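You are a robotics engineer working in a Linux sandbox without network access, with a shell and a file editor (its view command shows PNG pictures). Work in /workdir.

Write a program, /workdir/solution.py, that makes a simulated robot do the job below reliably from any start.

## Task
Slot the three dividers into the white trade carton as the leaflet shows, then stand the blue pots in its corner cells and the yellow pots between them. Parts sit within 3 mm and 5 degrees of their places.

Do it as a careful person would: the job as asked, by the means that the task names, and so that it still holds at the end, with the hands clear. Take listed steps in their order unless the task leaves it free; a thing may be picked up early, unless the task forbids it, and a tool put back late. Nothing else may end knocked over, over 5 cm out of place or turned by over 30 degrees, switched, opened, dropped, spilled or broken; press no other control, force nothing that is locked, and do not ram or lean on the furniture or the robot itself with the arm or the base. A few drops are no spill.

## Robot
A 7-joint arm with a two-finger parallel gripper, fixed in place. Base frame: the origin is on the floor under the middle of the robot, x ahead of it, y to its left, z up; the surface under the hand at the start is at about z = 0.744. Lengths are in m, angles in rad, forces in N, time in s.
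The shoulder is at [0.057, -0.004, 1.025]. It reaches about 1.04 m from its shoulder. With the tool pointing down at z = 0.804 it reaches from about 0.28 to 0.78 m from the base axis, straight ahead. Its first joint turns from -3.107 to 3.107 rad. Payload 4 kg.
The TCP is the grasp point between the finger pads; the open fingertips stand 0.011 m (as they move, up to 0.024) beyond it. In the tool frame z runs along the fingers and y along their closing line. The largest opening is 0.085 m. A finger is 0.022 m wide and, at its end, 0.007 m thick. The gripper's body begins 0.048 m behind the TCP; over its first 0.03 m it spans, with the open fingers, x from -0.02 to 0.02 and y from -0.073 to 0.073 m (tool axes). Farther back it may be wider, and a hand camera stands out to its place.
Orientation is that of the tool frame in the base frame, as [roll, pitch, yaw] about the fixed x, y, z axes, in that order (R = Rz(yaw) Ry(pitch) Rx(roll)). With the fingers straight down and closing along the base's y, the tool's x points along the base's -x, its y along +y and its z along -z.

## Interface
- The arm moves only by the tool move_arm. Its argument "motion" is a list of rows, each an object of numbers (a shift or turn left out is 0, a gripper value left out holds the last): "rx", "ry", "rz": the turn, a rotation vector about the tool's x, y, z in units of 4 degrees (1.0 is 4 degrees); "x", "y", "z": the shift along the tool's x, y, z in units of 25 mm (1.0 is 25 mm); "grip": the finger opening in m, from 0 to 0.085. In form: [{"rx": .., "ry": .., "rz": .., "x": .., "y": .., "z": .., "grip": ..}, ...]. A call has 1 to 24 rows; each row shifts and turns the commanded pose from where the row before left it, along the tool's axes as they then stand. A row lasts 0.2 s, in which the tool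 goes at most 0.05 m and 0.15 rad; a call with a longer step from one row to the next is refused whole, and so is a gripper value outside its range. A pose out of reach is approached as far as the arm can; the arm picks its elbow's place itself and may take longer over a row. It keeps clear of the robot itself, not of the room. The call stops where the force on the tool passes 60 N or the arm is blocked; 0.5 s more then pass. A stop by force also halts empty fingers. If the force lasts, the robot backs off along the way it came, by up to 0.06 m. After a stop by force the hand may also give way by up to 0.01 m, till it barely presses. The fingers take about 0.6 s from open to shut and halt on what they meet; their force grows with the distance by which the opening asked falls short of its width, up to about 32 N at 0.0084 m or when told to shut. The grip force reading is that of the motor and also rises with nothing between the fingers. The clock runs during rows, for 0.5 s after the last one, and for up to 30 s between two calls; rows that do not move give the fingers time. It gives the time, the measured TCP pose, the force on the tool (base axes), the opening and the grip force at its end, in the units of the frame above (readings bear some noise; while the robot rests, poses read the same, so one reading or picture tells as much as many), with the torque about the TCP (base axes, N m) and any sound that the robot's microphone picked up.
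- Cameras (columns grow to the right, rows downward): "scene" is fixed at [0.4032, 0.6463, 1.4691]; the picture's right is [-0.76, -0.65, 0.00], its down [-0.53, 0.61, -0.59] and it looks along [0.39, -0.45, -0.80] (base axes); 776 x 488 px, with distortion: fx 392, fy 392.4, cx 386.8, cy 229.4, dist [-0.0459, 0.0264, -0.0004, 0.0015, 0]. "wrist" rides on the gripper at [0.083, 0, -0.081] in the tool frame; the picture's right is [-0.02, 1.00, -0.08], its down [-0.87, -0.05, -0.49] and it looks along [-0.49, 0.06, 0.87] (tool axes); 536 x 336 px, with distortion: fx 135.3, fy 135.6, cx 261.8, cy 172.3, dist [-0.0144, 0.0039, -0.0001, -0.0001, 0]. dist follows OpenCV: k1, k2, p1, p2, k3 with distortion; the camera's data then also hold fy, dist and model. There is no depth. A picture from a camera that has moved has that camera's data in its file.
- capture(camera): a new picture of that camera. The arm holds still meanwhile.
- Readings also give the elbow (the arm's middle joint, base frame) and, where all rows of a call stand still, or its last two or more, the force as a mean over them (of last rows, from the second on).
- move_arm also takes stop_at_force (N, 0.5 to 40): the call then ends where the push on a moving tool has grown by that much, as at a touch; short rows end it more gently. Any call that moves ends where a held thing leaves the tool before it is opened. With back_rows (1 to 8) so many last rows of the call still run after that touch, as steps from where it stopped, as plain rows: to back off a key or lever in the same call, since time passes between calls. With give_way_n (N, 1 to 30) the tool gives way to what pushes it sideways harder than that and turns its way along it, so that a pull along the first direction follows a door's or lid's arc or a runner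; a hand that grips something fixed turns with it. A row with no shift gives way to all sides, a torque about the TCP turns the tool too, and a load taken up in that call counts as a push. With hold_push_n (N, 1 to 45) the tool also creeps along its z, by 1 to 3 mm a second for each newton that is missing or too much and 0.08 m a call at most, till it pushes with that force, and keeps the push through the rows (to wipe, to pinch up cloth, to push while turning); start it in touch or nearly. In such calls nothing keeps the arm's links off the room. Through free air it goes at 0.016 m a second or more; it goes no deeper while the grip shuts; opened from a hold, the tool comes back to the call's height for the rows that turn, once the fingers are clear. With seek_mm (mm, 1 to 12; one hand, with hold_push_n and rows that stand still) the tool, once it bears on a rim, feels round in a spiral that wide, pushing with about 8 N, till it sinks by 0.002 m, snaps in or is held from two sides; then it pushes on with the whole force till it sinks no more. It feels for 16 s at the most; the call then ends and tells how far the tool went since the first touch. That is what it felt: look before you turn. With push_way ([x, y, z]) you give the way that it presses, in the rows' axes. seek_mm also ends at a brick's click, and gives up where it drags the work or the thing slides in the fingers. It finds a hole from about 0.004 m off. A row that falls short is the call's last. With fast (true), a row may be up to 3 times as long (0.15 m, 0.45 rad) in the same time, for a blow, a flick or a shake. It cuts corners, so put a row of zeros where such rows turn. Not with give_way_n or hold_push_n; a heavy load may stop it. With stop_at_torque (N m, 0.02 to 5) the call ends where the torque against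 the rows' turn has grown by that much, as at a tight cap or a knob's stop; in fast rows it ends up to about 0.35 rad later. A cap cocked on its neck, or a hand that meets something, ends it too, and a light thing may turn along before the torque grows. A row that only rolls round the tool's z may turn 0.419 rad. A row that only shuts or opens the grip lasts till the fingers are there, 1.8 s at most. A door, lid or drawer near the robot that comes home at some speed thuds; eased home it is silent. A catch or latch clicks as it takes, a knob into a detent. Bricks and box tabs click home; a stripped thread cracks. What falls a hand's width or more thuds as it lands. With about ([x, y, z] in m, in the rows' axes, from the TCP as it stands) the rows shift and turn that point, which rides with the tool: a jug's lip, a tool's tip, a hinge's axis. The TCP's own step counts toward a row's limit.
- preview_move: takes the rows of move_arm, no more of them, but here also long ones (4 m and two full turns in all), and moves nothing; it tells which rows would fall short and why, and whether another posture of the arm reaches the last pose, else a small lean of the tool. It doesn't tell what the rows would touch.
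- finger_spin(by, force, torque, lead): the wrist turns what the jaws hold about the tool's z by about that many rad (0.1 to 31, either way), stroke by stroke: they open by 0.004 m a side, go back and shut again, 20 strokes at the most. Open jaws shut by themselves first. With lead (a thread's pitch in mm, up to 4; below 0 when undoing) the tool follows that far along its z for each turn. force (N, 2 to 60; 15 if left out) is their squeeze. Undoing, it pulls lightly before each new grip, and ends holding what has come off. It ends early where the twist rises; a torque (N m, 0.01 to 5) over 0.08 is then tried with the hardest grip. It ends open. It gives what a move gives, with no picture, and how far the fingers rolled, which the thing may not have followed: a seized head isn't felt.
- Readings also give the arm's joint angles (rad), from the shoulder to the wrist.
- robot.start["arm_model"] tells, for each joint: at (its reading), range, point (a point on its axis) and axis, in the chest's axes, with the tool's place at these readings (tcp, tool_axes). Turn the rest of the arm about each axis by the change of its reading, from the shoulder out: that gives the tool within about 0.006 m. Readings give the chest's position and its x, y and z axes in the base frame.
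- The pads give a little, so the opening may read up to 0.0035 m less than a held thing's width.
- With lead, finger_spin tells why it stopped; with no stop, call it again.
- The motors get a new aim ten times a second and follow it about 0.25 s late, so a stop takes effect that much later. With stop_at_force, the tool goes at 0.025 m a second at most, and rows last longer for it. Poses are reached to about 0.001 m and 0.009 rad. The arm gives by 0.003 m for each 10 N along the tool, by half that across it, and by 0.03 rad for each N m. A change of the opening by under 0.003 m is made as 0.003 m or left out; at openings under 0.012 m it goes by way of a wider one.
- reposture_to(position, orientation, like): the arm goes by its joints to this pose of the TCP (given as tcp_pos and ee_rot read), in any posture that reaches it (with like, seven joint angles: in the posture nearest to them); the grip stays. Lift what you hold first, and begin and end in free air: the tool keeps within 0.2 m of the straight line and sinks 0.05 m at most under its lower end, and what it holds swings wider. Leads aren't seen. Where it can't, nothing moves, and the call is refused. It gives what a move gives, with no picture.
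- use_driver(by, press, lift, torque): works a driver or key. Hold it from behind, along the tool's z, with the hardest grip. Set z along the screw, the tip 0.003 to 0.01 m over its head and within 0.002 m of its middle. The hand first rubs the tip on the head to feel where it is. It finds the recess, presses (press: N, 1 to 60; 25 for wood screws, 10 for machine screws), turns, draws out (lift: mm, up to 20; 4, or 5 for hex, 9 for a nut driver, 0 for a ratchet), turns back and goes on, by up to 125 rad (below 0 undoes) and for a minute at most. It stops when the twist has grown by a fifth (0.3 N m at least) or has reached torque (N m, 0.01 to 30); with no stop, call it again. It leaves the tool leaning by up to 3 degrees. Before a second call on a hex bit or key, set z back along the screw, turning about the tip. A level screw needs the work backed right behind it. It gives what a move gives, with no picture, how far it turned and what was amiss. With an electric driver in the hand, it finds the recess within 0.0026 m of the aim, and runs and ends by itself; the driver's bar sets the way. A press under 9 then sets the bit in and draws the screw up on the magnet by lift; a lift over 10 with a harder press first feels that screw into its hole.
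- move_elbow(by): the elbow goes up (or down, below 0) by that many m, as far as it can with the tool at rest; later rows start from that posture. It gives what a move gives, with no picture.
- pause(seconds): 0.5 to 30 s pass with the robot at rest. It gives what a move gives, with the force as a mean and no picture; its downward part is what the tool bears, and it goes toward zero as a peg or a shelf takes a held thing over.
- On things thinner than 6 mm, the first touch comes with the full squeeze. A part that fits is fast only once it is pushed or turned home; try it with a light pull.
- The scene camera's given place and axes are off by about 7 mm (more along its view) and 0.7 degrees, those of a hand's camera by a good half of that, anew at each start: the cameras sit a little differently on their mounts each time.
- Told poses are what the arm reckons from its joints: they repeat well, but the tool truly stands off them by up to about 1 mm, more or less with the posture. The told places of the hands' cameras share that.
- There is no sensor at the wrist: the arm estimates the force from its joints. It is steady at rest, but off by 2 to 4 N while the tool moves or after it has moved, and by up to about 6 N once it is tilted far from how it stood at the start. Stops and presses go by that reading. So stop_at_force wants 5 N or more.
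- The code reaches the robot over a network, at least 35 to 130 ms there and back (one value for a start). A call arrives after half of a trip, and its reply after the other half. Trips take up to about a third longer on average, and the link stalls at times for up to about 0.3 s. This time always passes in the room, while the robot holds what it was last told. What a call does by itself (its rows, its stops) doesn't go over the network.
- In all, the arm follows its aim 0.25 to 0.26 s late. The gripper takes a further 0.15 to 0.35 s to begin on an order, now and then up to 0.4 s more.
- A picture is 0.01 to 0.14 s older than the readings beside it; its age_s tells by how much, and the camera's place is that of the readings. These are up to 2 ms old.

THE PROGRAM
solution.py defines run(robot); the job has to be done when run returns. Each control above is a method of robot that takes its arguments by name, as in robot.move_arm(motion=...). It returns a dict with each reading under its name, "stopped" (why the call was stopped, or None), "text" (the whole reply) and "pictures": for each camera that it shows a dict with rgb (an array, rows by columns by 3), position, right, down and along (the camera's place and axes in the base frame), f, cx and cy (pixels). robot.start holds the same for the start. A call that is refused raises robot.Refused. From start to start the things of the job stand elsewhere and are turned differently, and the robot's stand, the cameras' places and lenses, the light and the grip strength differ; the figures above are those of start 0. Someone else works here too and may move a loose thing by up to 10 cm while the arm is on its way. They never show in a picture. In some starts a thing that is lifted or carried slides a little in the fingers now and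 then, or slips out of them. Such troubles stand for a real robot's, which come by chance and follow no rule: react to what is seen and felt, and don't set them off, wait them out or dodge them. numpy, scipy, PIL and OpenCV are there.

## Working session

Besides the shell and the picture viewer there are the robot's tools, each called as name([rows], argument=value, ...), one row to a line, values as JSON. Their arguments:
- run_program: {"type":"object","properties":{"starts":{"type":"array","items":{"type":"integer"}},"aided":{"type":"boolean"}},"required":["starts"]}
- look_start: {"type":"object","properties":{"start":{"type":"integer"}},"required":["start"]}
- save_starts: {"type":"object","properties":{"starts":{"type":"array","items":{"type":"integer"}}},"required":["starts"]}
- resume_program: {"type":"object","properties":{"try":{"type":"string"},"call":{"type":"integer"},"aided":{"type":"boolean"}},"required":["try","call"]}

Start 0 reads:
t: 0.0
tcp_pos: [0.5277, -0.0109, 1.028]
ee_rot: [3.142, 0.0, 3.14]
wrist_force: [0.0, 0.0, 0.0]
wrist_torque: [0.0, 0.0, 0.0]
grip_width: 0.0851
finger_force: 0.1
joint angles: [-0.668, 0.67, -1.204, 1.389, 0.62, 1.492, 2.639]
elbow: [0.255, -0.1671, 1.358]
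chest position: [-0.0001, -0.0001, 1.0246]
chest axes: [[1.0, -0.0004, 0.0], [0.0004, 1.0, 0.0], [0.0, 0.0, 1.0]]
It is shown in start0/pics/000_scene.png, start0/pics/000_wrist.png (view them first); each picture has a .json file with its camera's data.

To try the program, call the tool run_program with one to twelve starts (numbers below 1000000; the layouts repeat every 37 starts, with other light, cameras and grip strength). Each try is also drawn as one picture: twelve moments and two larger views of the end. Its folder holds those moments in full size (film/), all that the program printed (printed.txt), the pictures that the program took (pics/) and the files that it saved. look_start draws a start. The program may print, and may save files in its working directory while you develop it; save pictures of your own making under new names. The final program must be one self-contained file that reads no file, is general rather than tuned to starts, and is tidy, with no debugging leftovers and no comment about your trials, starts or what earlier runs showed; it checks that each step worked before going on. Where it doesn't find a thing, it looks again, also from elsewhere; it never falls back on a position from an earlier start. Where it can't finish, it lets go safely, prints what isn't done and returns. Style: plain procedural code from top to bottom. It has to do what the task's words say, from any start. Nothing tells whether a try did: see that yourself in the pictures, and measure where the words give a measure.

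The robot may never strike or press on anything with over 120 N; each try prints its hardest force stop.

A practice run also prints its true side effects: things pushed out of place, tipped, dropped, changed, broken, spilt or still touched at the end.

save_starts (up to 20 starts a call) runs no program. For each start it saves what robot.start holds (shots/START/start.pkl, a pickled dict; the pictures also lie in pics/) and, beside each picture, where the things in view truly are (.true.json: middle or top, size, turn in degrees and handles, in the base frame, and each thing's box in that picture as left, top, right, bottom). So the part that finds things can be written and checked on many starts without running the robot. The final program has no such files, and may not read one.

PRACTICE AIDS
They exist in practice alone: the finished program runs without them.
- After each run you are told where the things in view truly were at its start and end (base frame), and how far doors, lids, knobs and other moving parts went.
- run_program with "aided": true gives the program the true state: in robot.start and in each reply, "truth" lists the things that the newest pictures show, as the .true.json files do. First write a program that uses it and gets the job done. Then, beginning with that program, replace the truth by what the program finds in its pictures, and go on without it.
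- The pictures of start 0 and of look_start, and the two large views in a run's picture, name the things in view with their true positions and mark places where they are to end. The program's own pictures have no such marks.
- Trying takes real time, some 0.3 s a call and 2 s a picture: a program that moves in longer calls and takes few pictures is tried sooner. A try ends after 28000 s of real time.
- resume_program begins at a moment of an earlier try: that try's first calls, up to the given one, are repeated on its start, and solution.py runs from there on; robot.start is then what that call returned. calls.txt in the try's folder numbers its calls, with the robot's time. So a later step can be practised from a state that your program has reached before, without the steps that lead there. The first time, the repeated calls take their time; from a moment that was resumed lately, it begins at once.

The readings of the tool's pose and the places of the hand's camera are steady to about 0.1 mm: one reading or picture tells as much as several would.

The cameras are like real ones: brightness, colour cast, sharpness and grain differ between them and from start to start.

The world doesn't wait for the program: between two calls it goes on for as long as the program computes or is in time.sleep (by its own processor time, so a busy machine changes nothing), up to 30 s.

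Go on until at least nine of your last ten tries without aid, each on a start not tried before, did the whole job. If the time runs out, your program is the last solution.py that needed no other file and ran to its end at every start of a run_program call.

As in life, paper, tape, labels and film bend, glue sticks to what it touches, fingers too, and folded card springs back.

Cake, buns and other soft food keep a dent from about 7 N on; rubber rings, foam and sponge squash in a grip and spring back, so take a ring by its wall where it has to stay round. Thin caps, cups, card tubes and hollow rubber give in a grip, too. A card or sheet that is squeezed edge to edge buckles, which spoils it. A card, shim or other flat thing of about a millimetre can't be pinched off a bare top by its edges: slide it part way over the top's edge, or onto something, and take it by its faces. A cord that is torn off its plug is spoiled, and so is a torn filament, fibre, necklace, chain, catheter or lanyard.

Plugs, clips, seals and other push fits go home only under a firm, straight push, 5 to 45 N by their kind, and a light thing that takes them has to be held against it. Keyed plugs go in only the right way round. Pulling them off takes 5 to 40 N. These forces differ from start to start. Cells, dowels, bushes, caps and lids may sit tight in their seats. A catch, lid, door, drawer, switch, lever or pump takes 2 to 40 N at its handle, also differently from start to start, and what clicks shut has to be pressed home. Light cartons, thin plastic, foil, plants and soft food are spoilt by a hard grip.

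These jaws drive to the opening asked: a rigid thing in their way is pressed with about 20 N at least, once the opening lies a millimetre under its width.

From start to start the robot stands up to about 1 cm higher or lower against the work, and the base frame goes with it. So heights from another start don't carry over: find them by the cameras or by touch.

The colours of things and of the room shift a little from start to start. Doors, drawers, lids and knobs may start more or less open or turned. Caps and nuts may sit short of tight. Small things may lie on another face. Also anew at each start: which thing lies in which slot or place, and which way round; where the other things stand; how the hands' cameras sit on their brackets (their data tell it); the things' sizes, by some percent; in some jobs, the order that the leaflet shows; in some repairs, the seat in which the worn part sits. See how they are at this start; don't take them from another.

```bash
cd /workdir; ls -laR . | head -50; cat start0/pics/*.json; nproc; free -g; python3 -c "import cv2, scipy, numpy; print(cv2.__version__, scipy.__version__, numpy.__version__)"
```

```text
.:
total 16
drwxr-xr-x  4 agent agent 4096 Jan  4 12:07 .
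drwxr-xr-x 22 root  root  4096 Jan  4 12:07 ..
drwxr-xr-x  2 agent agent 4096 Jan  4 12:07 pics
drwxr-xr-x  3 agent agent 4096 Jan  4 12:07 start0

./pics:
total 8
drwxr-xr-x 2 agent agent 4096 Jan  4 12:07 .
drwxr-xr-x 4 agent agent 4096 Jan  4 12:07 ..

./start0:
total 12
drwxr-xr-x 3 agent agent 4096 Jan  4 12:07 .
drwxr-xr-x 4 agent agent 4096 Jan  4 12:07 ..
drwxr-xr-x 2 agent agent 4096 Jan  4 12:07 pics

./start0/pics:
total 916
drwxr-xr-x 2 agent agent   4096 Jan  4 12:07 .
drwxr-xr-x 3 agent agent   4096 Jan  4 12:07 ..
-rw-r--r-- 1 agent agent    275 Jan  1  1970 000_scene.json
-rw-r--r-- 1 agent agent 634668 Jan  1  1970 000_scene.png
-rw-r--r-- 1 agent agent    278 Jan  1  1970 000_wrist.json
-rw-r--r-- 1 agent agent 285264 Jan  1  1970 000_wrist.png
{"position": [0.4032, 0.6463, 1.4691], "right": [-0.7567, -0.6537, 0.0], "down": [-0.5256, 0.6084, -0.5946], "along": [0.3887, -0.45, -0.804], "f": 392.0, "cx": 386.8, "cy": 229.4, "fy": 392.4, "dist": [-0.0459, 0.0264, -0.0004, 0.0015, 0], "model": "radial", "age_s": 0.017}{"position": [0.4451, -0.0115, 1.109], "right": [0.0181, 0.9966, 0.0794], "down": [0.8722, -0.0546, 0.4862], "along": [0.4889, 0.0605, -0.8702], "f": 135.3, "cx": 261.8, "cy": 172.3, "fy": 135.6, "dist": [-0.0144, 0.0039, -0.0001, -0.0001, 0], "model": "radial", "age_s": 0.013}2
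               total        used        free      shared  buff/cache   available
Mem:               3           0           3           0           0           3
Swap:              0           0           0
4.12.0 1.16.1 2.3.5
```

View /workdir/start0/pics/000_scene.png

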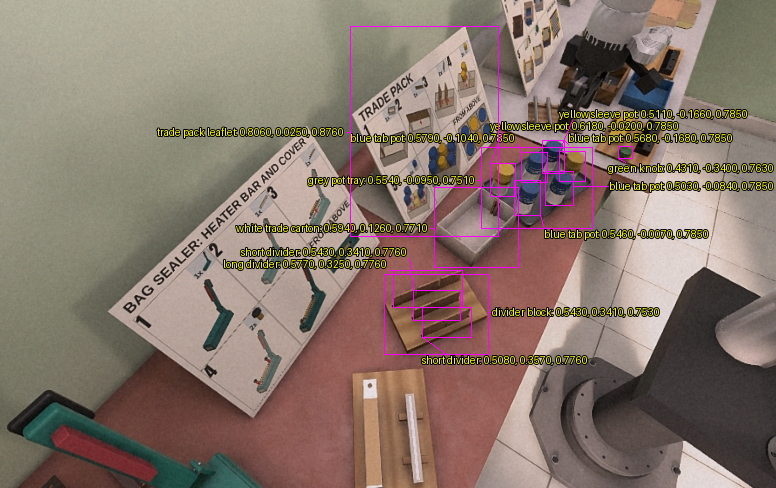

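View /workdir/start0/pics/000_wrist.png

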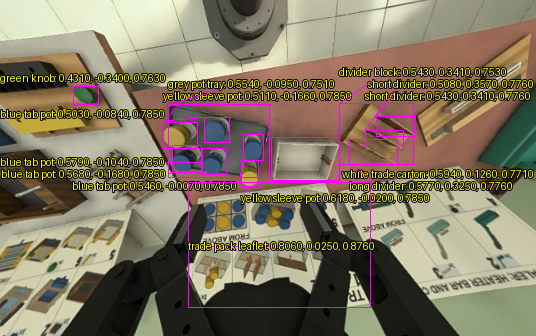

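save_starts(starts=[0,1,2,3,4,5,6,7,8,9,10,11,12,13,14,15,16,17,18,19])

```text
shots/0: start.pkl, pics/000_scene.true.json, pics/000_wrist.true.json
shots/1: start.pkl, pics/000_scene.true.json, pics/000_wrist.true.json
shots/2: start.pkl, pics/000_scene.true.json, pics/000_wrist.true.json
shots/3: start.pkl, pics/000_scene.true.json, pics/000_wrist.true.json
shots/4: start.pkl, pics/000_scene.true.json, pics/000_wrist.true.json
shots/5: start.pkl, pics/000_scene.true.json, pics/000_wrist.true.json
shots/6: start.pkl, pics/000_scene.true.json, pics/000_wrist.true.json
shots/7: start.pkl, pics/000_scene.true.json, pics/000_wrist.true.json
shots/8: start.pkl, pics/000_scene.true.json, pics/000_wrist.true.json
shots/9: start.pkl, pics/000_scene.true.json, pics/000_wrist.true.json
shots/10: start.pkl, pics/000_scene.true.json, pics/000_wrist.true.json
shots/11: start.pkl, pics/000_scene.true.json, pics/000_wrist.true.json
shots/12: start.pkl, pics/000_scene.true.json, pics/000_wrist.true.json
shots/13: start.pkl, pics/000_scene.true.json, pics/000_wrist.true.json
shots/14: start.pkl, pics/000_scene.true.json, pics/000_wrist.true.json
shots/15: start.pkl, pics/000_scene.true.json, pics/000_wrist.true.json
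shots/16: start.pkl, pics/000_scene.true.json, pics/000_wrist.true.json
shots/17: start.pkl, pics/000_scene.true.json, pics/000_wrist.true.json
shots/18: start.pkl, pics/000_scene.true.json, pics/000_wrist.true.json
shots/19: start.pkl, pics/000_scene.true.json, pics/000_wrist.true.json
```

look_start(start=1)

```text
t: 0.0
tcp_pos: [0.4545, -0.2978, 1.0823]
ee_rot: [-3.141, 0.002, 3.142]
wrist_force: [0.0, 0.0, 0.0]
wrist_torque: [0.0, 0.0, 0.0]
grip_width: 0.0852
finger_force: 0.0
joint angles: [-0.374, 0.457, 0.478, 1.185, -0.206, 1.545, -2.328]
elbow: [0.2329, -0.0741, 1.4011]
chest position: [-0.0001, -0.0, 1.0249]
chest axes: [[1.0, 0.0003, 0.0], [-0.0003, 1.0, 0.0], [0.0, 0.0, 1.0]]
pictures: runs/002_start1/pics/000_scene.png, runs/002_start1/pics/000_wrist.png
```

```bash
cd /workdir; ls shots/0/pics; cat shots/0/pics/000_scene.true.json; echo; cat shots/0/pics/000_wrist.true.json; python3 -c "
import pickle
d=pickle.load(open('shots/0/start.pkl','rb'))
for k,v in d.items():
    if k=='pictures':
        for c,p in v.items():
            print(c,{a:(b if a!='rgb' else b.shape) for a,b in p.items()})
    else: print(k,v)
"
```

```text
000_scene.json
000_scene.png
000_scene.true.json
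000_wrist.json
000_wrist.png
000_wrist.true.json
{"time_s": 0.0, "things": [{"name": "white trade carton", "centre": [0.594, 0.126, 0.771], "size": [0.155, 0.104, 0.055], "yaw": -94.0, "tilt": 0, "foot_top_z": [0.744, 0.799], "box": [434, 187, 518, 267]}, {"name": "long divider", "centre": [0.577, 0.325, 0.776], "size": [0.147, 0.003, 0.05], "yaw": 65.0, "tilt": 0, "foot_top_z": [0.751, 0.801], "box": [393, 270, 462, 307]}, {"name": "short divider", "centre": [0.543, 0.341, 0.776], "size": [0.096, 0.003, 0.05], "yaw": 65.0, "tilt": 0, "foot_top_z": [0.751, 0.801], "box": [413, 290, 460, 320]}, {"name": "short divider", "centre": [0.508, 0.357, 0.776], "size": [0.096, 0.003, 0.05], "yaw": 65.0, "tilt": 0, "foot_top_z": [0.751, 0.801], "box": [422, 307, 471, 337]}, {"name": "blue tab pot", "centre": [0.546, -0.007, 0.785], "size": [0.042, 0.042, 0.074], "yaw": 120.0, "tilt": 0, "foot_top_z": [0.748, 0.822], "box": [514, 180, 540, 215]}, {"name": "blue tab pot", "centre": [0.579, -0.104, 0.785], "size": [0.042, 0.042, 0.074], "yaw": -82.0, "tilt": 0, "foot_top_z": [0.748, 0.822], "box": [521, 152, 547, 182]}, {"name": "blue tab pot", "centre": [0.568, -0.168, 0.785], "size": [0.042, 0.042, 0.074], "yaw": -121.0, "tilt": 0, "foot_top_z": [0.748, 0.822], "box": [542, 140, 564, 173]}, {"name": "blue tab pot", "centre": [0.503, -0.084, 0.785], "size": [0.042, 0.042, 0.074], "yaw": 125.0, "tilt": 0, "foot_top_z": [0.748, 0.822], "box": [545, 171, 573, 205]}, {"name": "yellow sleeve pot", "centre": [0.618, -0.02, 0.785], "size": [0.042, 0.042, 0.074], "yaw": -50.0, "tilt": 0, "foot_top_z": [0.748, 0.822], "box": [490, 163, 515, 196]}, {"name": "yellow sleeve pot", "centre": [0.511, -0.166, 0.785], "size": [0.042, 0.042, 0.074], "yaw": -16.0, "tilt": 0, "foot_top_z": [0.748, 0.822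], "box": [559, 151, 585, 181]}, {"name": "grey pot tray", "centre": [0.554, -0.095, 0.751], "size": [0.238, 0.159, 0.015], "yaw": -104.0, "tilt": 0, "foot_top_z": [0.744, 0.759], "box": [481, 147, 592, 228]}, {"name": "trade pack leaflet", "centre": [0.806, 0.025, 0.876], "size": [0.42, 0.193, 0.265], "yaw": -86.0, "tilt": 0, "foot_top_z": [0.744, 1.009], "box": [350, 26, 498, 236]}, {"name": "green knob", "centre": [0.431, -0.34, 0.763], "size": [0.031, 0.03, 0.021], "yaw": 96.0, "tilt": 0, "foot_top_z": [0.752, 0.773], "box": [618, 146, 632, 158]}, {"name": "divider block", "centre": [0.543, 0.341, 0.753], "size": [0.172, 0.105, 0.019], "yaw": -115.0, "tilt": 0, "foot_top_z": [0.744, 0.763], "box": [384, 274, 488, 354]}]}
{"time_s": 0.0, "things": [{"name": "white trade carton", "centre": [0.594, 0.126, 0.771], "size": [0.155, 0.104, 0.055], "yaw": -94.0, "tilt": 0, "foot_top_z": [0.744, 0.799], "box": [271, 137, 339, 180]}, {"name": "long divider", "centre": [0.577, 0.325, 0.776], "size": [0.147, 0.003, 0.05], "yaw": 65.0, "tilt": 0, "foot_top_z": [0.751, 0.801], "box": [349, 139, 397, 164]}, {"name": "short divider", "centre": [0.543, 0.341, 0.776], "size": [0.096, 0.003, 0.05], "yaw": 65.0, "tilt": 0, "foot_top_z": [0.751, 0.801], "box": [365, 130, 403, 149]}, {"name": "short divider", "centre": [0.508, 0.357, 0.776], "size": [0.096, 0.003, 0.05], "yaw": 65.0, "tilt": 0, "foot_top_z": [0.751, 0.801], "box": [376, 116, 415, 136]}, {"name": "blue tab pot", "centre": [0.546, -0.007, 0.785], "size": [0.042, 0.042, 0.074], "yaw": 120.0, "tilt": 0, "foot_top_z": [0.748, 0.822], "box": [243, 134, 263, 160]}, {"name": "blue tab pot", "centre": [0.579, -0.104, 0.785], "size": [0.042, 0.042, 0.074], "yaw": -82.0, "tilt": 0, "foot_top_z": [0.748, 0.822], "box": [202, 148, 226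, 174]}, {"name": "blue tab pot", "centre": [0.568, -0.168, 0.785], "size": [0.042, 0.042, 0.074], "yaw": -121.0, "tilt": 0, "foot_top_z": [0.748, 0.822], "box": [172, 145, 201, 172]}, {"name": "blue tab pot", "centre": [0.503, -0.084, 0.785], "size": [0.042, 0.042, 0.074], "yaw": 125.0, "tilt": 0, "foot_top_z": [0.748, 0.822], "box": [204, 117, 229, 142]}, {"name": "yellow sleeve pot", "centre": [0.618, -0.02, 0.785], "size": [0.042, 0.042, 0.074], "yaw": -50.0, "tilt": 0, "foot_top_z": [0.748, 0.822], "box": [241, 160, 258, 186]}, {"name": "yellow sleeve pot", "centre": [0.511, -0.166, 0.785], "size": [0.042, 0.042, 0.074], "yaw": -16.0, "tilt": 0, "foot_top_z": [0.748, 0.822], "box": [163, 122, 197, 148]}, {"name": "grey pot tray", "centre": [0.554, -0.095, 0.751], "size": [0.238, 0.159, 0.015], "yaw": -104.0, "tilt": 0, "foot_top_z": [0.744, 0.759], "box": [168, 104, 269, 177]}, {"name": "trade pack leaflet", "centre": [0.806, 0.025, 0.876], "size": [0.42, 0.193, 0.265], "yaw": -86.0, "tilt": 0, "foot_top_z": [0.744, 1.009], "box": [188, 182, 370, 307]}, {"name": "green knob", "centre": [0.431, -0.34, 0.763], "size": [0.031, 0.03, 0.021], "yaw": 96.0, "tilt": 0, "foot_top_z": [0.752, 0.773], "box": [73, 86, 98, 104]}, {"name": "divider block", "centre": [0.543, 0.341, 0.753], "size": [0.172, 0.105, 0.019], "yaw": -115.0, "tilt": 0, "foot_top_z": [0.744, 0.763], "box": [339, 103, 413, 164]}]}stopped None
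text t: 0.0
tcp_pos: [0.5277, -0.0109, 1.028]
ee_rot: [3.142, 0.0, 3.14]
wrist_force: [0.0, 0.0, 0.0]
wrist_torque: [0.0, 0.0, 0.0]
grip_width: 0.0851
finger_force: 0.1
joint angles: [-0.668, 0.67, -1.204, 1.389, 0.62, 1.492, 2.639]
elbow: [0.255, -0.1671, 1.358]
chest position: [-0.0001, -0.0001, 1.0246]
chest axes: [[1.0, -0.0004, 0.0], [0.0004, 1.0, 0.0], [0.0, 0.0, 1.0]]
t 0.0
tcp_pos [0.5277, -0.0109, 1.028]
ee_rot [3.142, 0.0, 3.14]
wrist_force [0.0, 0.0, 0.0]
wrist_torque [0.0, 0.0, 0.0]
grip_width 0.0851
finger_force 0.1
joint angles [-0.668, 0.67, -1.204, 1.389, 0.62, 1.492, 2.639]
elbow [0.255, -0.1671, 1.358]
chest position [-0.0001, -0.0001, 1.0246]
chest axes [[1.0, -0.0004, 0.0], [0.0004, 1.0, 0.0], [0.0, 0.0, 1.0]]
scene {'position': array([0.4032, 0.6463, 1.4691]), 'right': array([-0.7567, -0.6537,  0.    ]), 'down': array([-0.5256,  0.6084, -0.5946]), 'along': array([ 0.3887, -0.45  , -0.804 ]), 'f': 392.0, 'cx': 386.8, 'cy': 229.4, 'fy': 392.4, 'dist': array([-0.0459,  0.0264, -0.0004,  0.0015,  0.    ]), 'model': 'radial', 'age_s': 0.017, 'rgb': (488, 776, 3)}
wrist {'position': array([ 0.4451, -0.0115,  1.109 ]), 'right': array([0.0181, 0.9966, 0.0794]), 'down': array([ 0.8722, -0.0546,  0.4862]), 'along': array([ 0.4889,  0.0605, -0.8702]), 'f': 135.3, 'cx': 261.8, 'cy': 172.3, 'fy': 135.6, 'dist': array([-0.0144,  0.0039, -0.0001, -0.0001,  0.    ]), 'model': 'radial', 'age_s': 0.013, 'rgb': (336, 536, 3)}
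arm_model {'at': [-0.66898, 0.66968, -1.20375, 1.39015, 0.61977, 1.49261, 2.63929], 'range': [[-3.05433, 3.05433], [-2.19911, 2.19911], [-3.05433, 3.05433], [0.03491, 2.53073], [-3.05433, 3.05433], [-2.04204, 2.04204], [-3.05433, 3.05433]], 'point': [[0.06, 0.0, -0.1284], [0.0567, -0.0042, 0.0], [0.1552, -0.0902, 0.1649], [0.2554, -0.1665, 0.3336], [0.4353, -0.0619, 0.321], [0.5278, -0.0109, 0.3127], [0.5277, -0.0107, 0.1452]], 'axis': [[0.0, 0.0, 1.0], [0.6202, 0.7845, 0.0], [-0.487, 0.385, -0.784], [-0.3516, 0.7353, 0.5794], [-0.8741, -0.4795, 0.0782], [-0.481, 0.8767, 0.0004], [0.0003, -0.0003, 1.0]], 'slides': [False, False, False, False, False, False, False], 'tcp': [0.5276, -0.0107, 0.0032], 'tool_axes': [[-1.0, 0.0006, 0.0003], [0.0006, 1.0, 0.0003], [-0.0003, 0.0003, -1.0]]}
```

View /workdir/runs/002_start1/pics/000_scene.png

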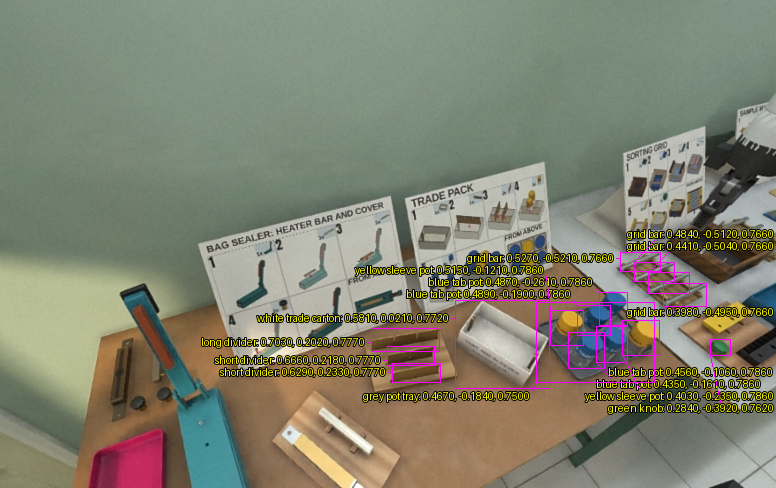

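save_starts(starts=[20,21,22,23,24,25,26,27,28,29,30,31,32,33,34,35,36])

```text
shots/20: start.pkl, pics/000_scene.true.json, pics/000_wrist.true.json
shots/21: start.pkl, pics/000_scene.true.json, pics/000_wrist.true.json
shots/22: start.pkl, pics/000_scene.true.json, pics/000_wrist.true.json
shots/23: start.pkl, pics/000_scene.true.json, pics/000_wrist.true.json
shots/24: start.pkl, pics/000_scene.true.json, pics/000_wrist.true.json
shots/25: start.pkl, pics/000_scene.true.json, pics/000_wrist.true.json
shots/26: start.pkl, pics/000_scene.true.json, pics/000_wrist.true.json
shots/27: start.pkl, pics/000_scene.true.json, pics/000_wrist.true.json
shots/28: start.pkl, pics/000_scene.true.json, pics/000_wrist.true.json
shots/29: start.pkl, pics/000_scene.true.json, pics/000_wrist.true.json
shots/30: start.pkl, pics/000_scene.true.json, pics/000_wrist.true.json
shots/31: start.pkl, pics/000_scene.true.json, pics/000_wrist.true.json
shots/32: start.pkl, pics/000_scene.true.json, pics/000_wrist.true.json
shots/33: start.pkl, pics/000_scene.true.json, pics/000_wrist.true.json
shots/34: start.pkl, pics/000_scene.true.json, pics/000_wrist.true.json
shots/35: start.pkl, pics/000_scene.true.json, pics/000_wrist.true.json
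shots/36: start.pkl, pics/000_scene.true.json, pics/000_wrist.true.json
```

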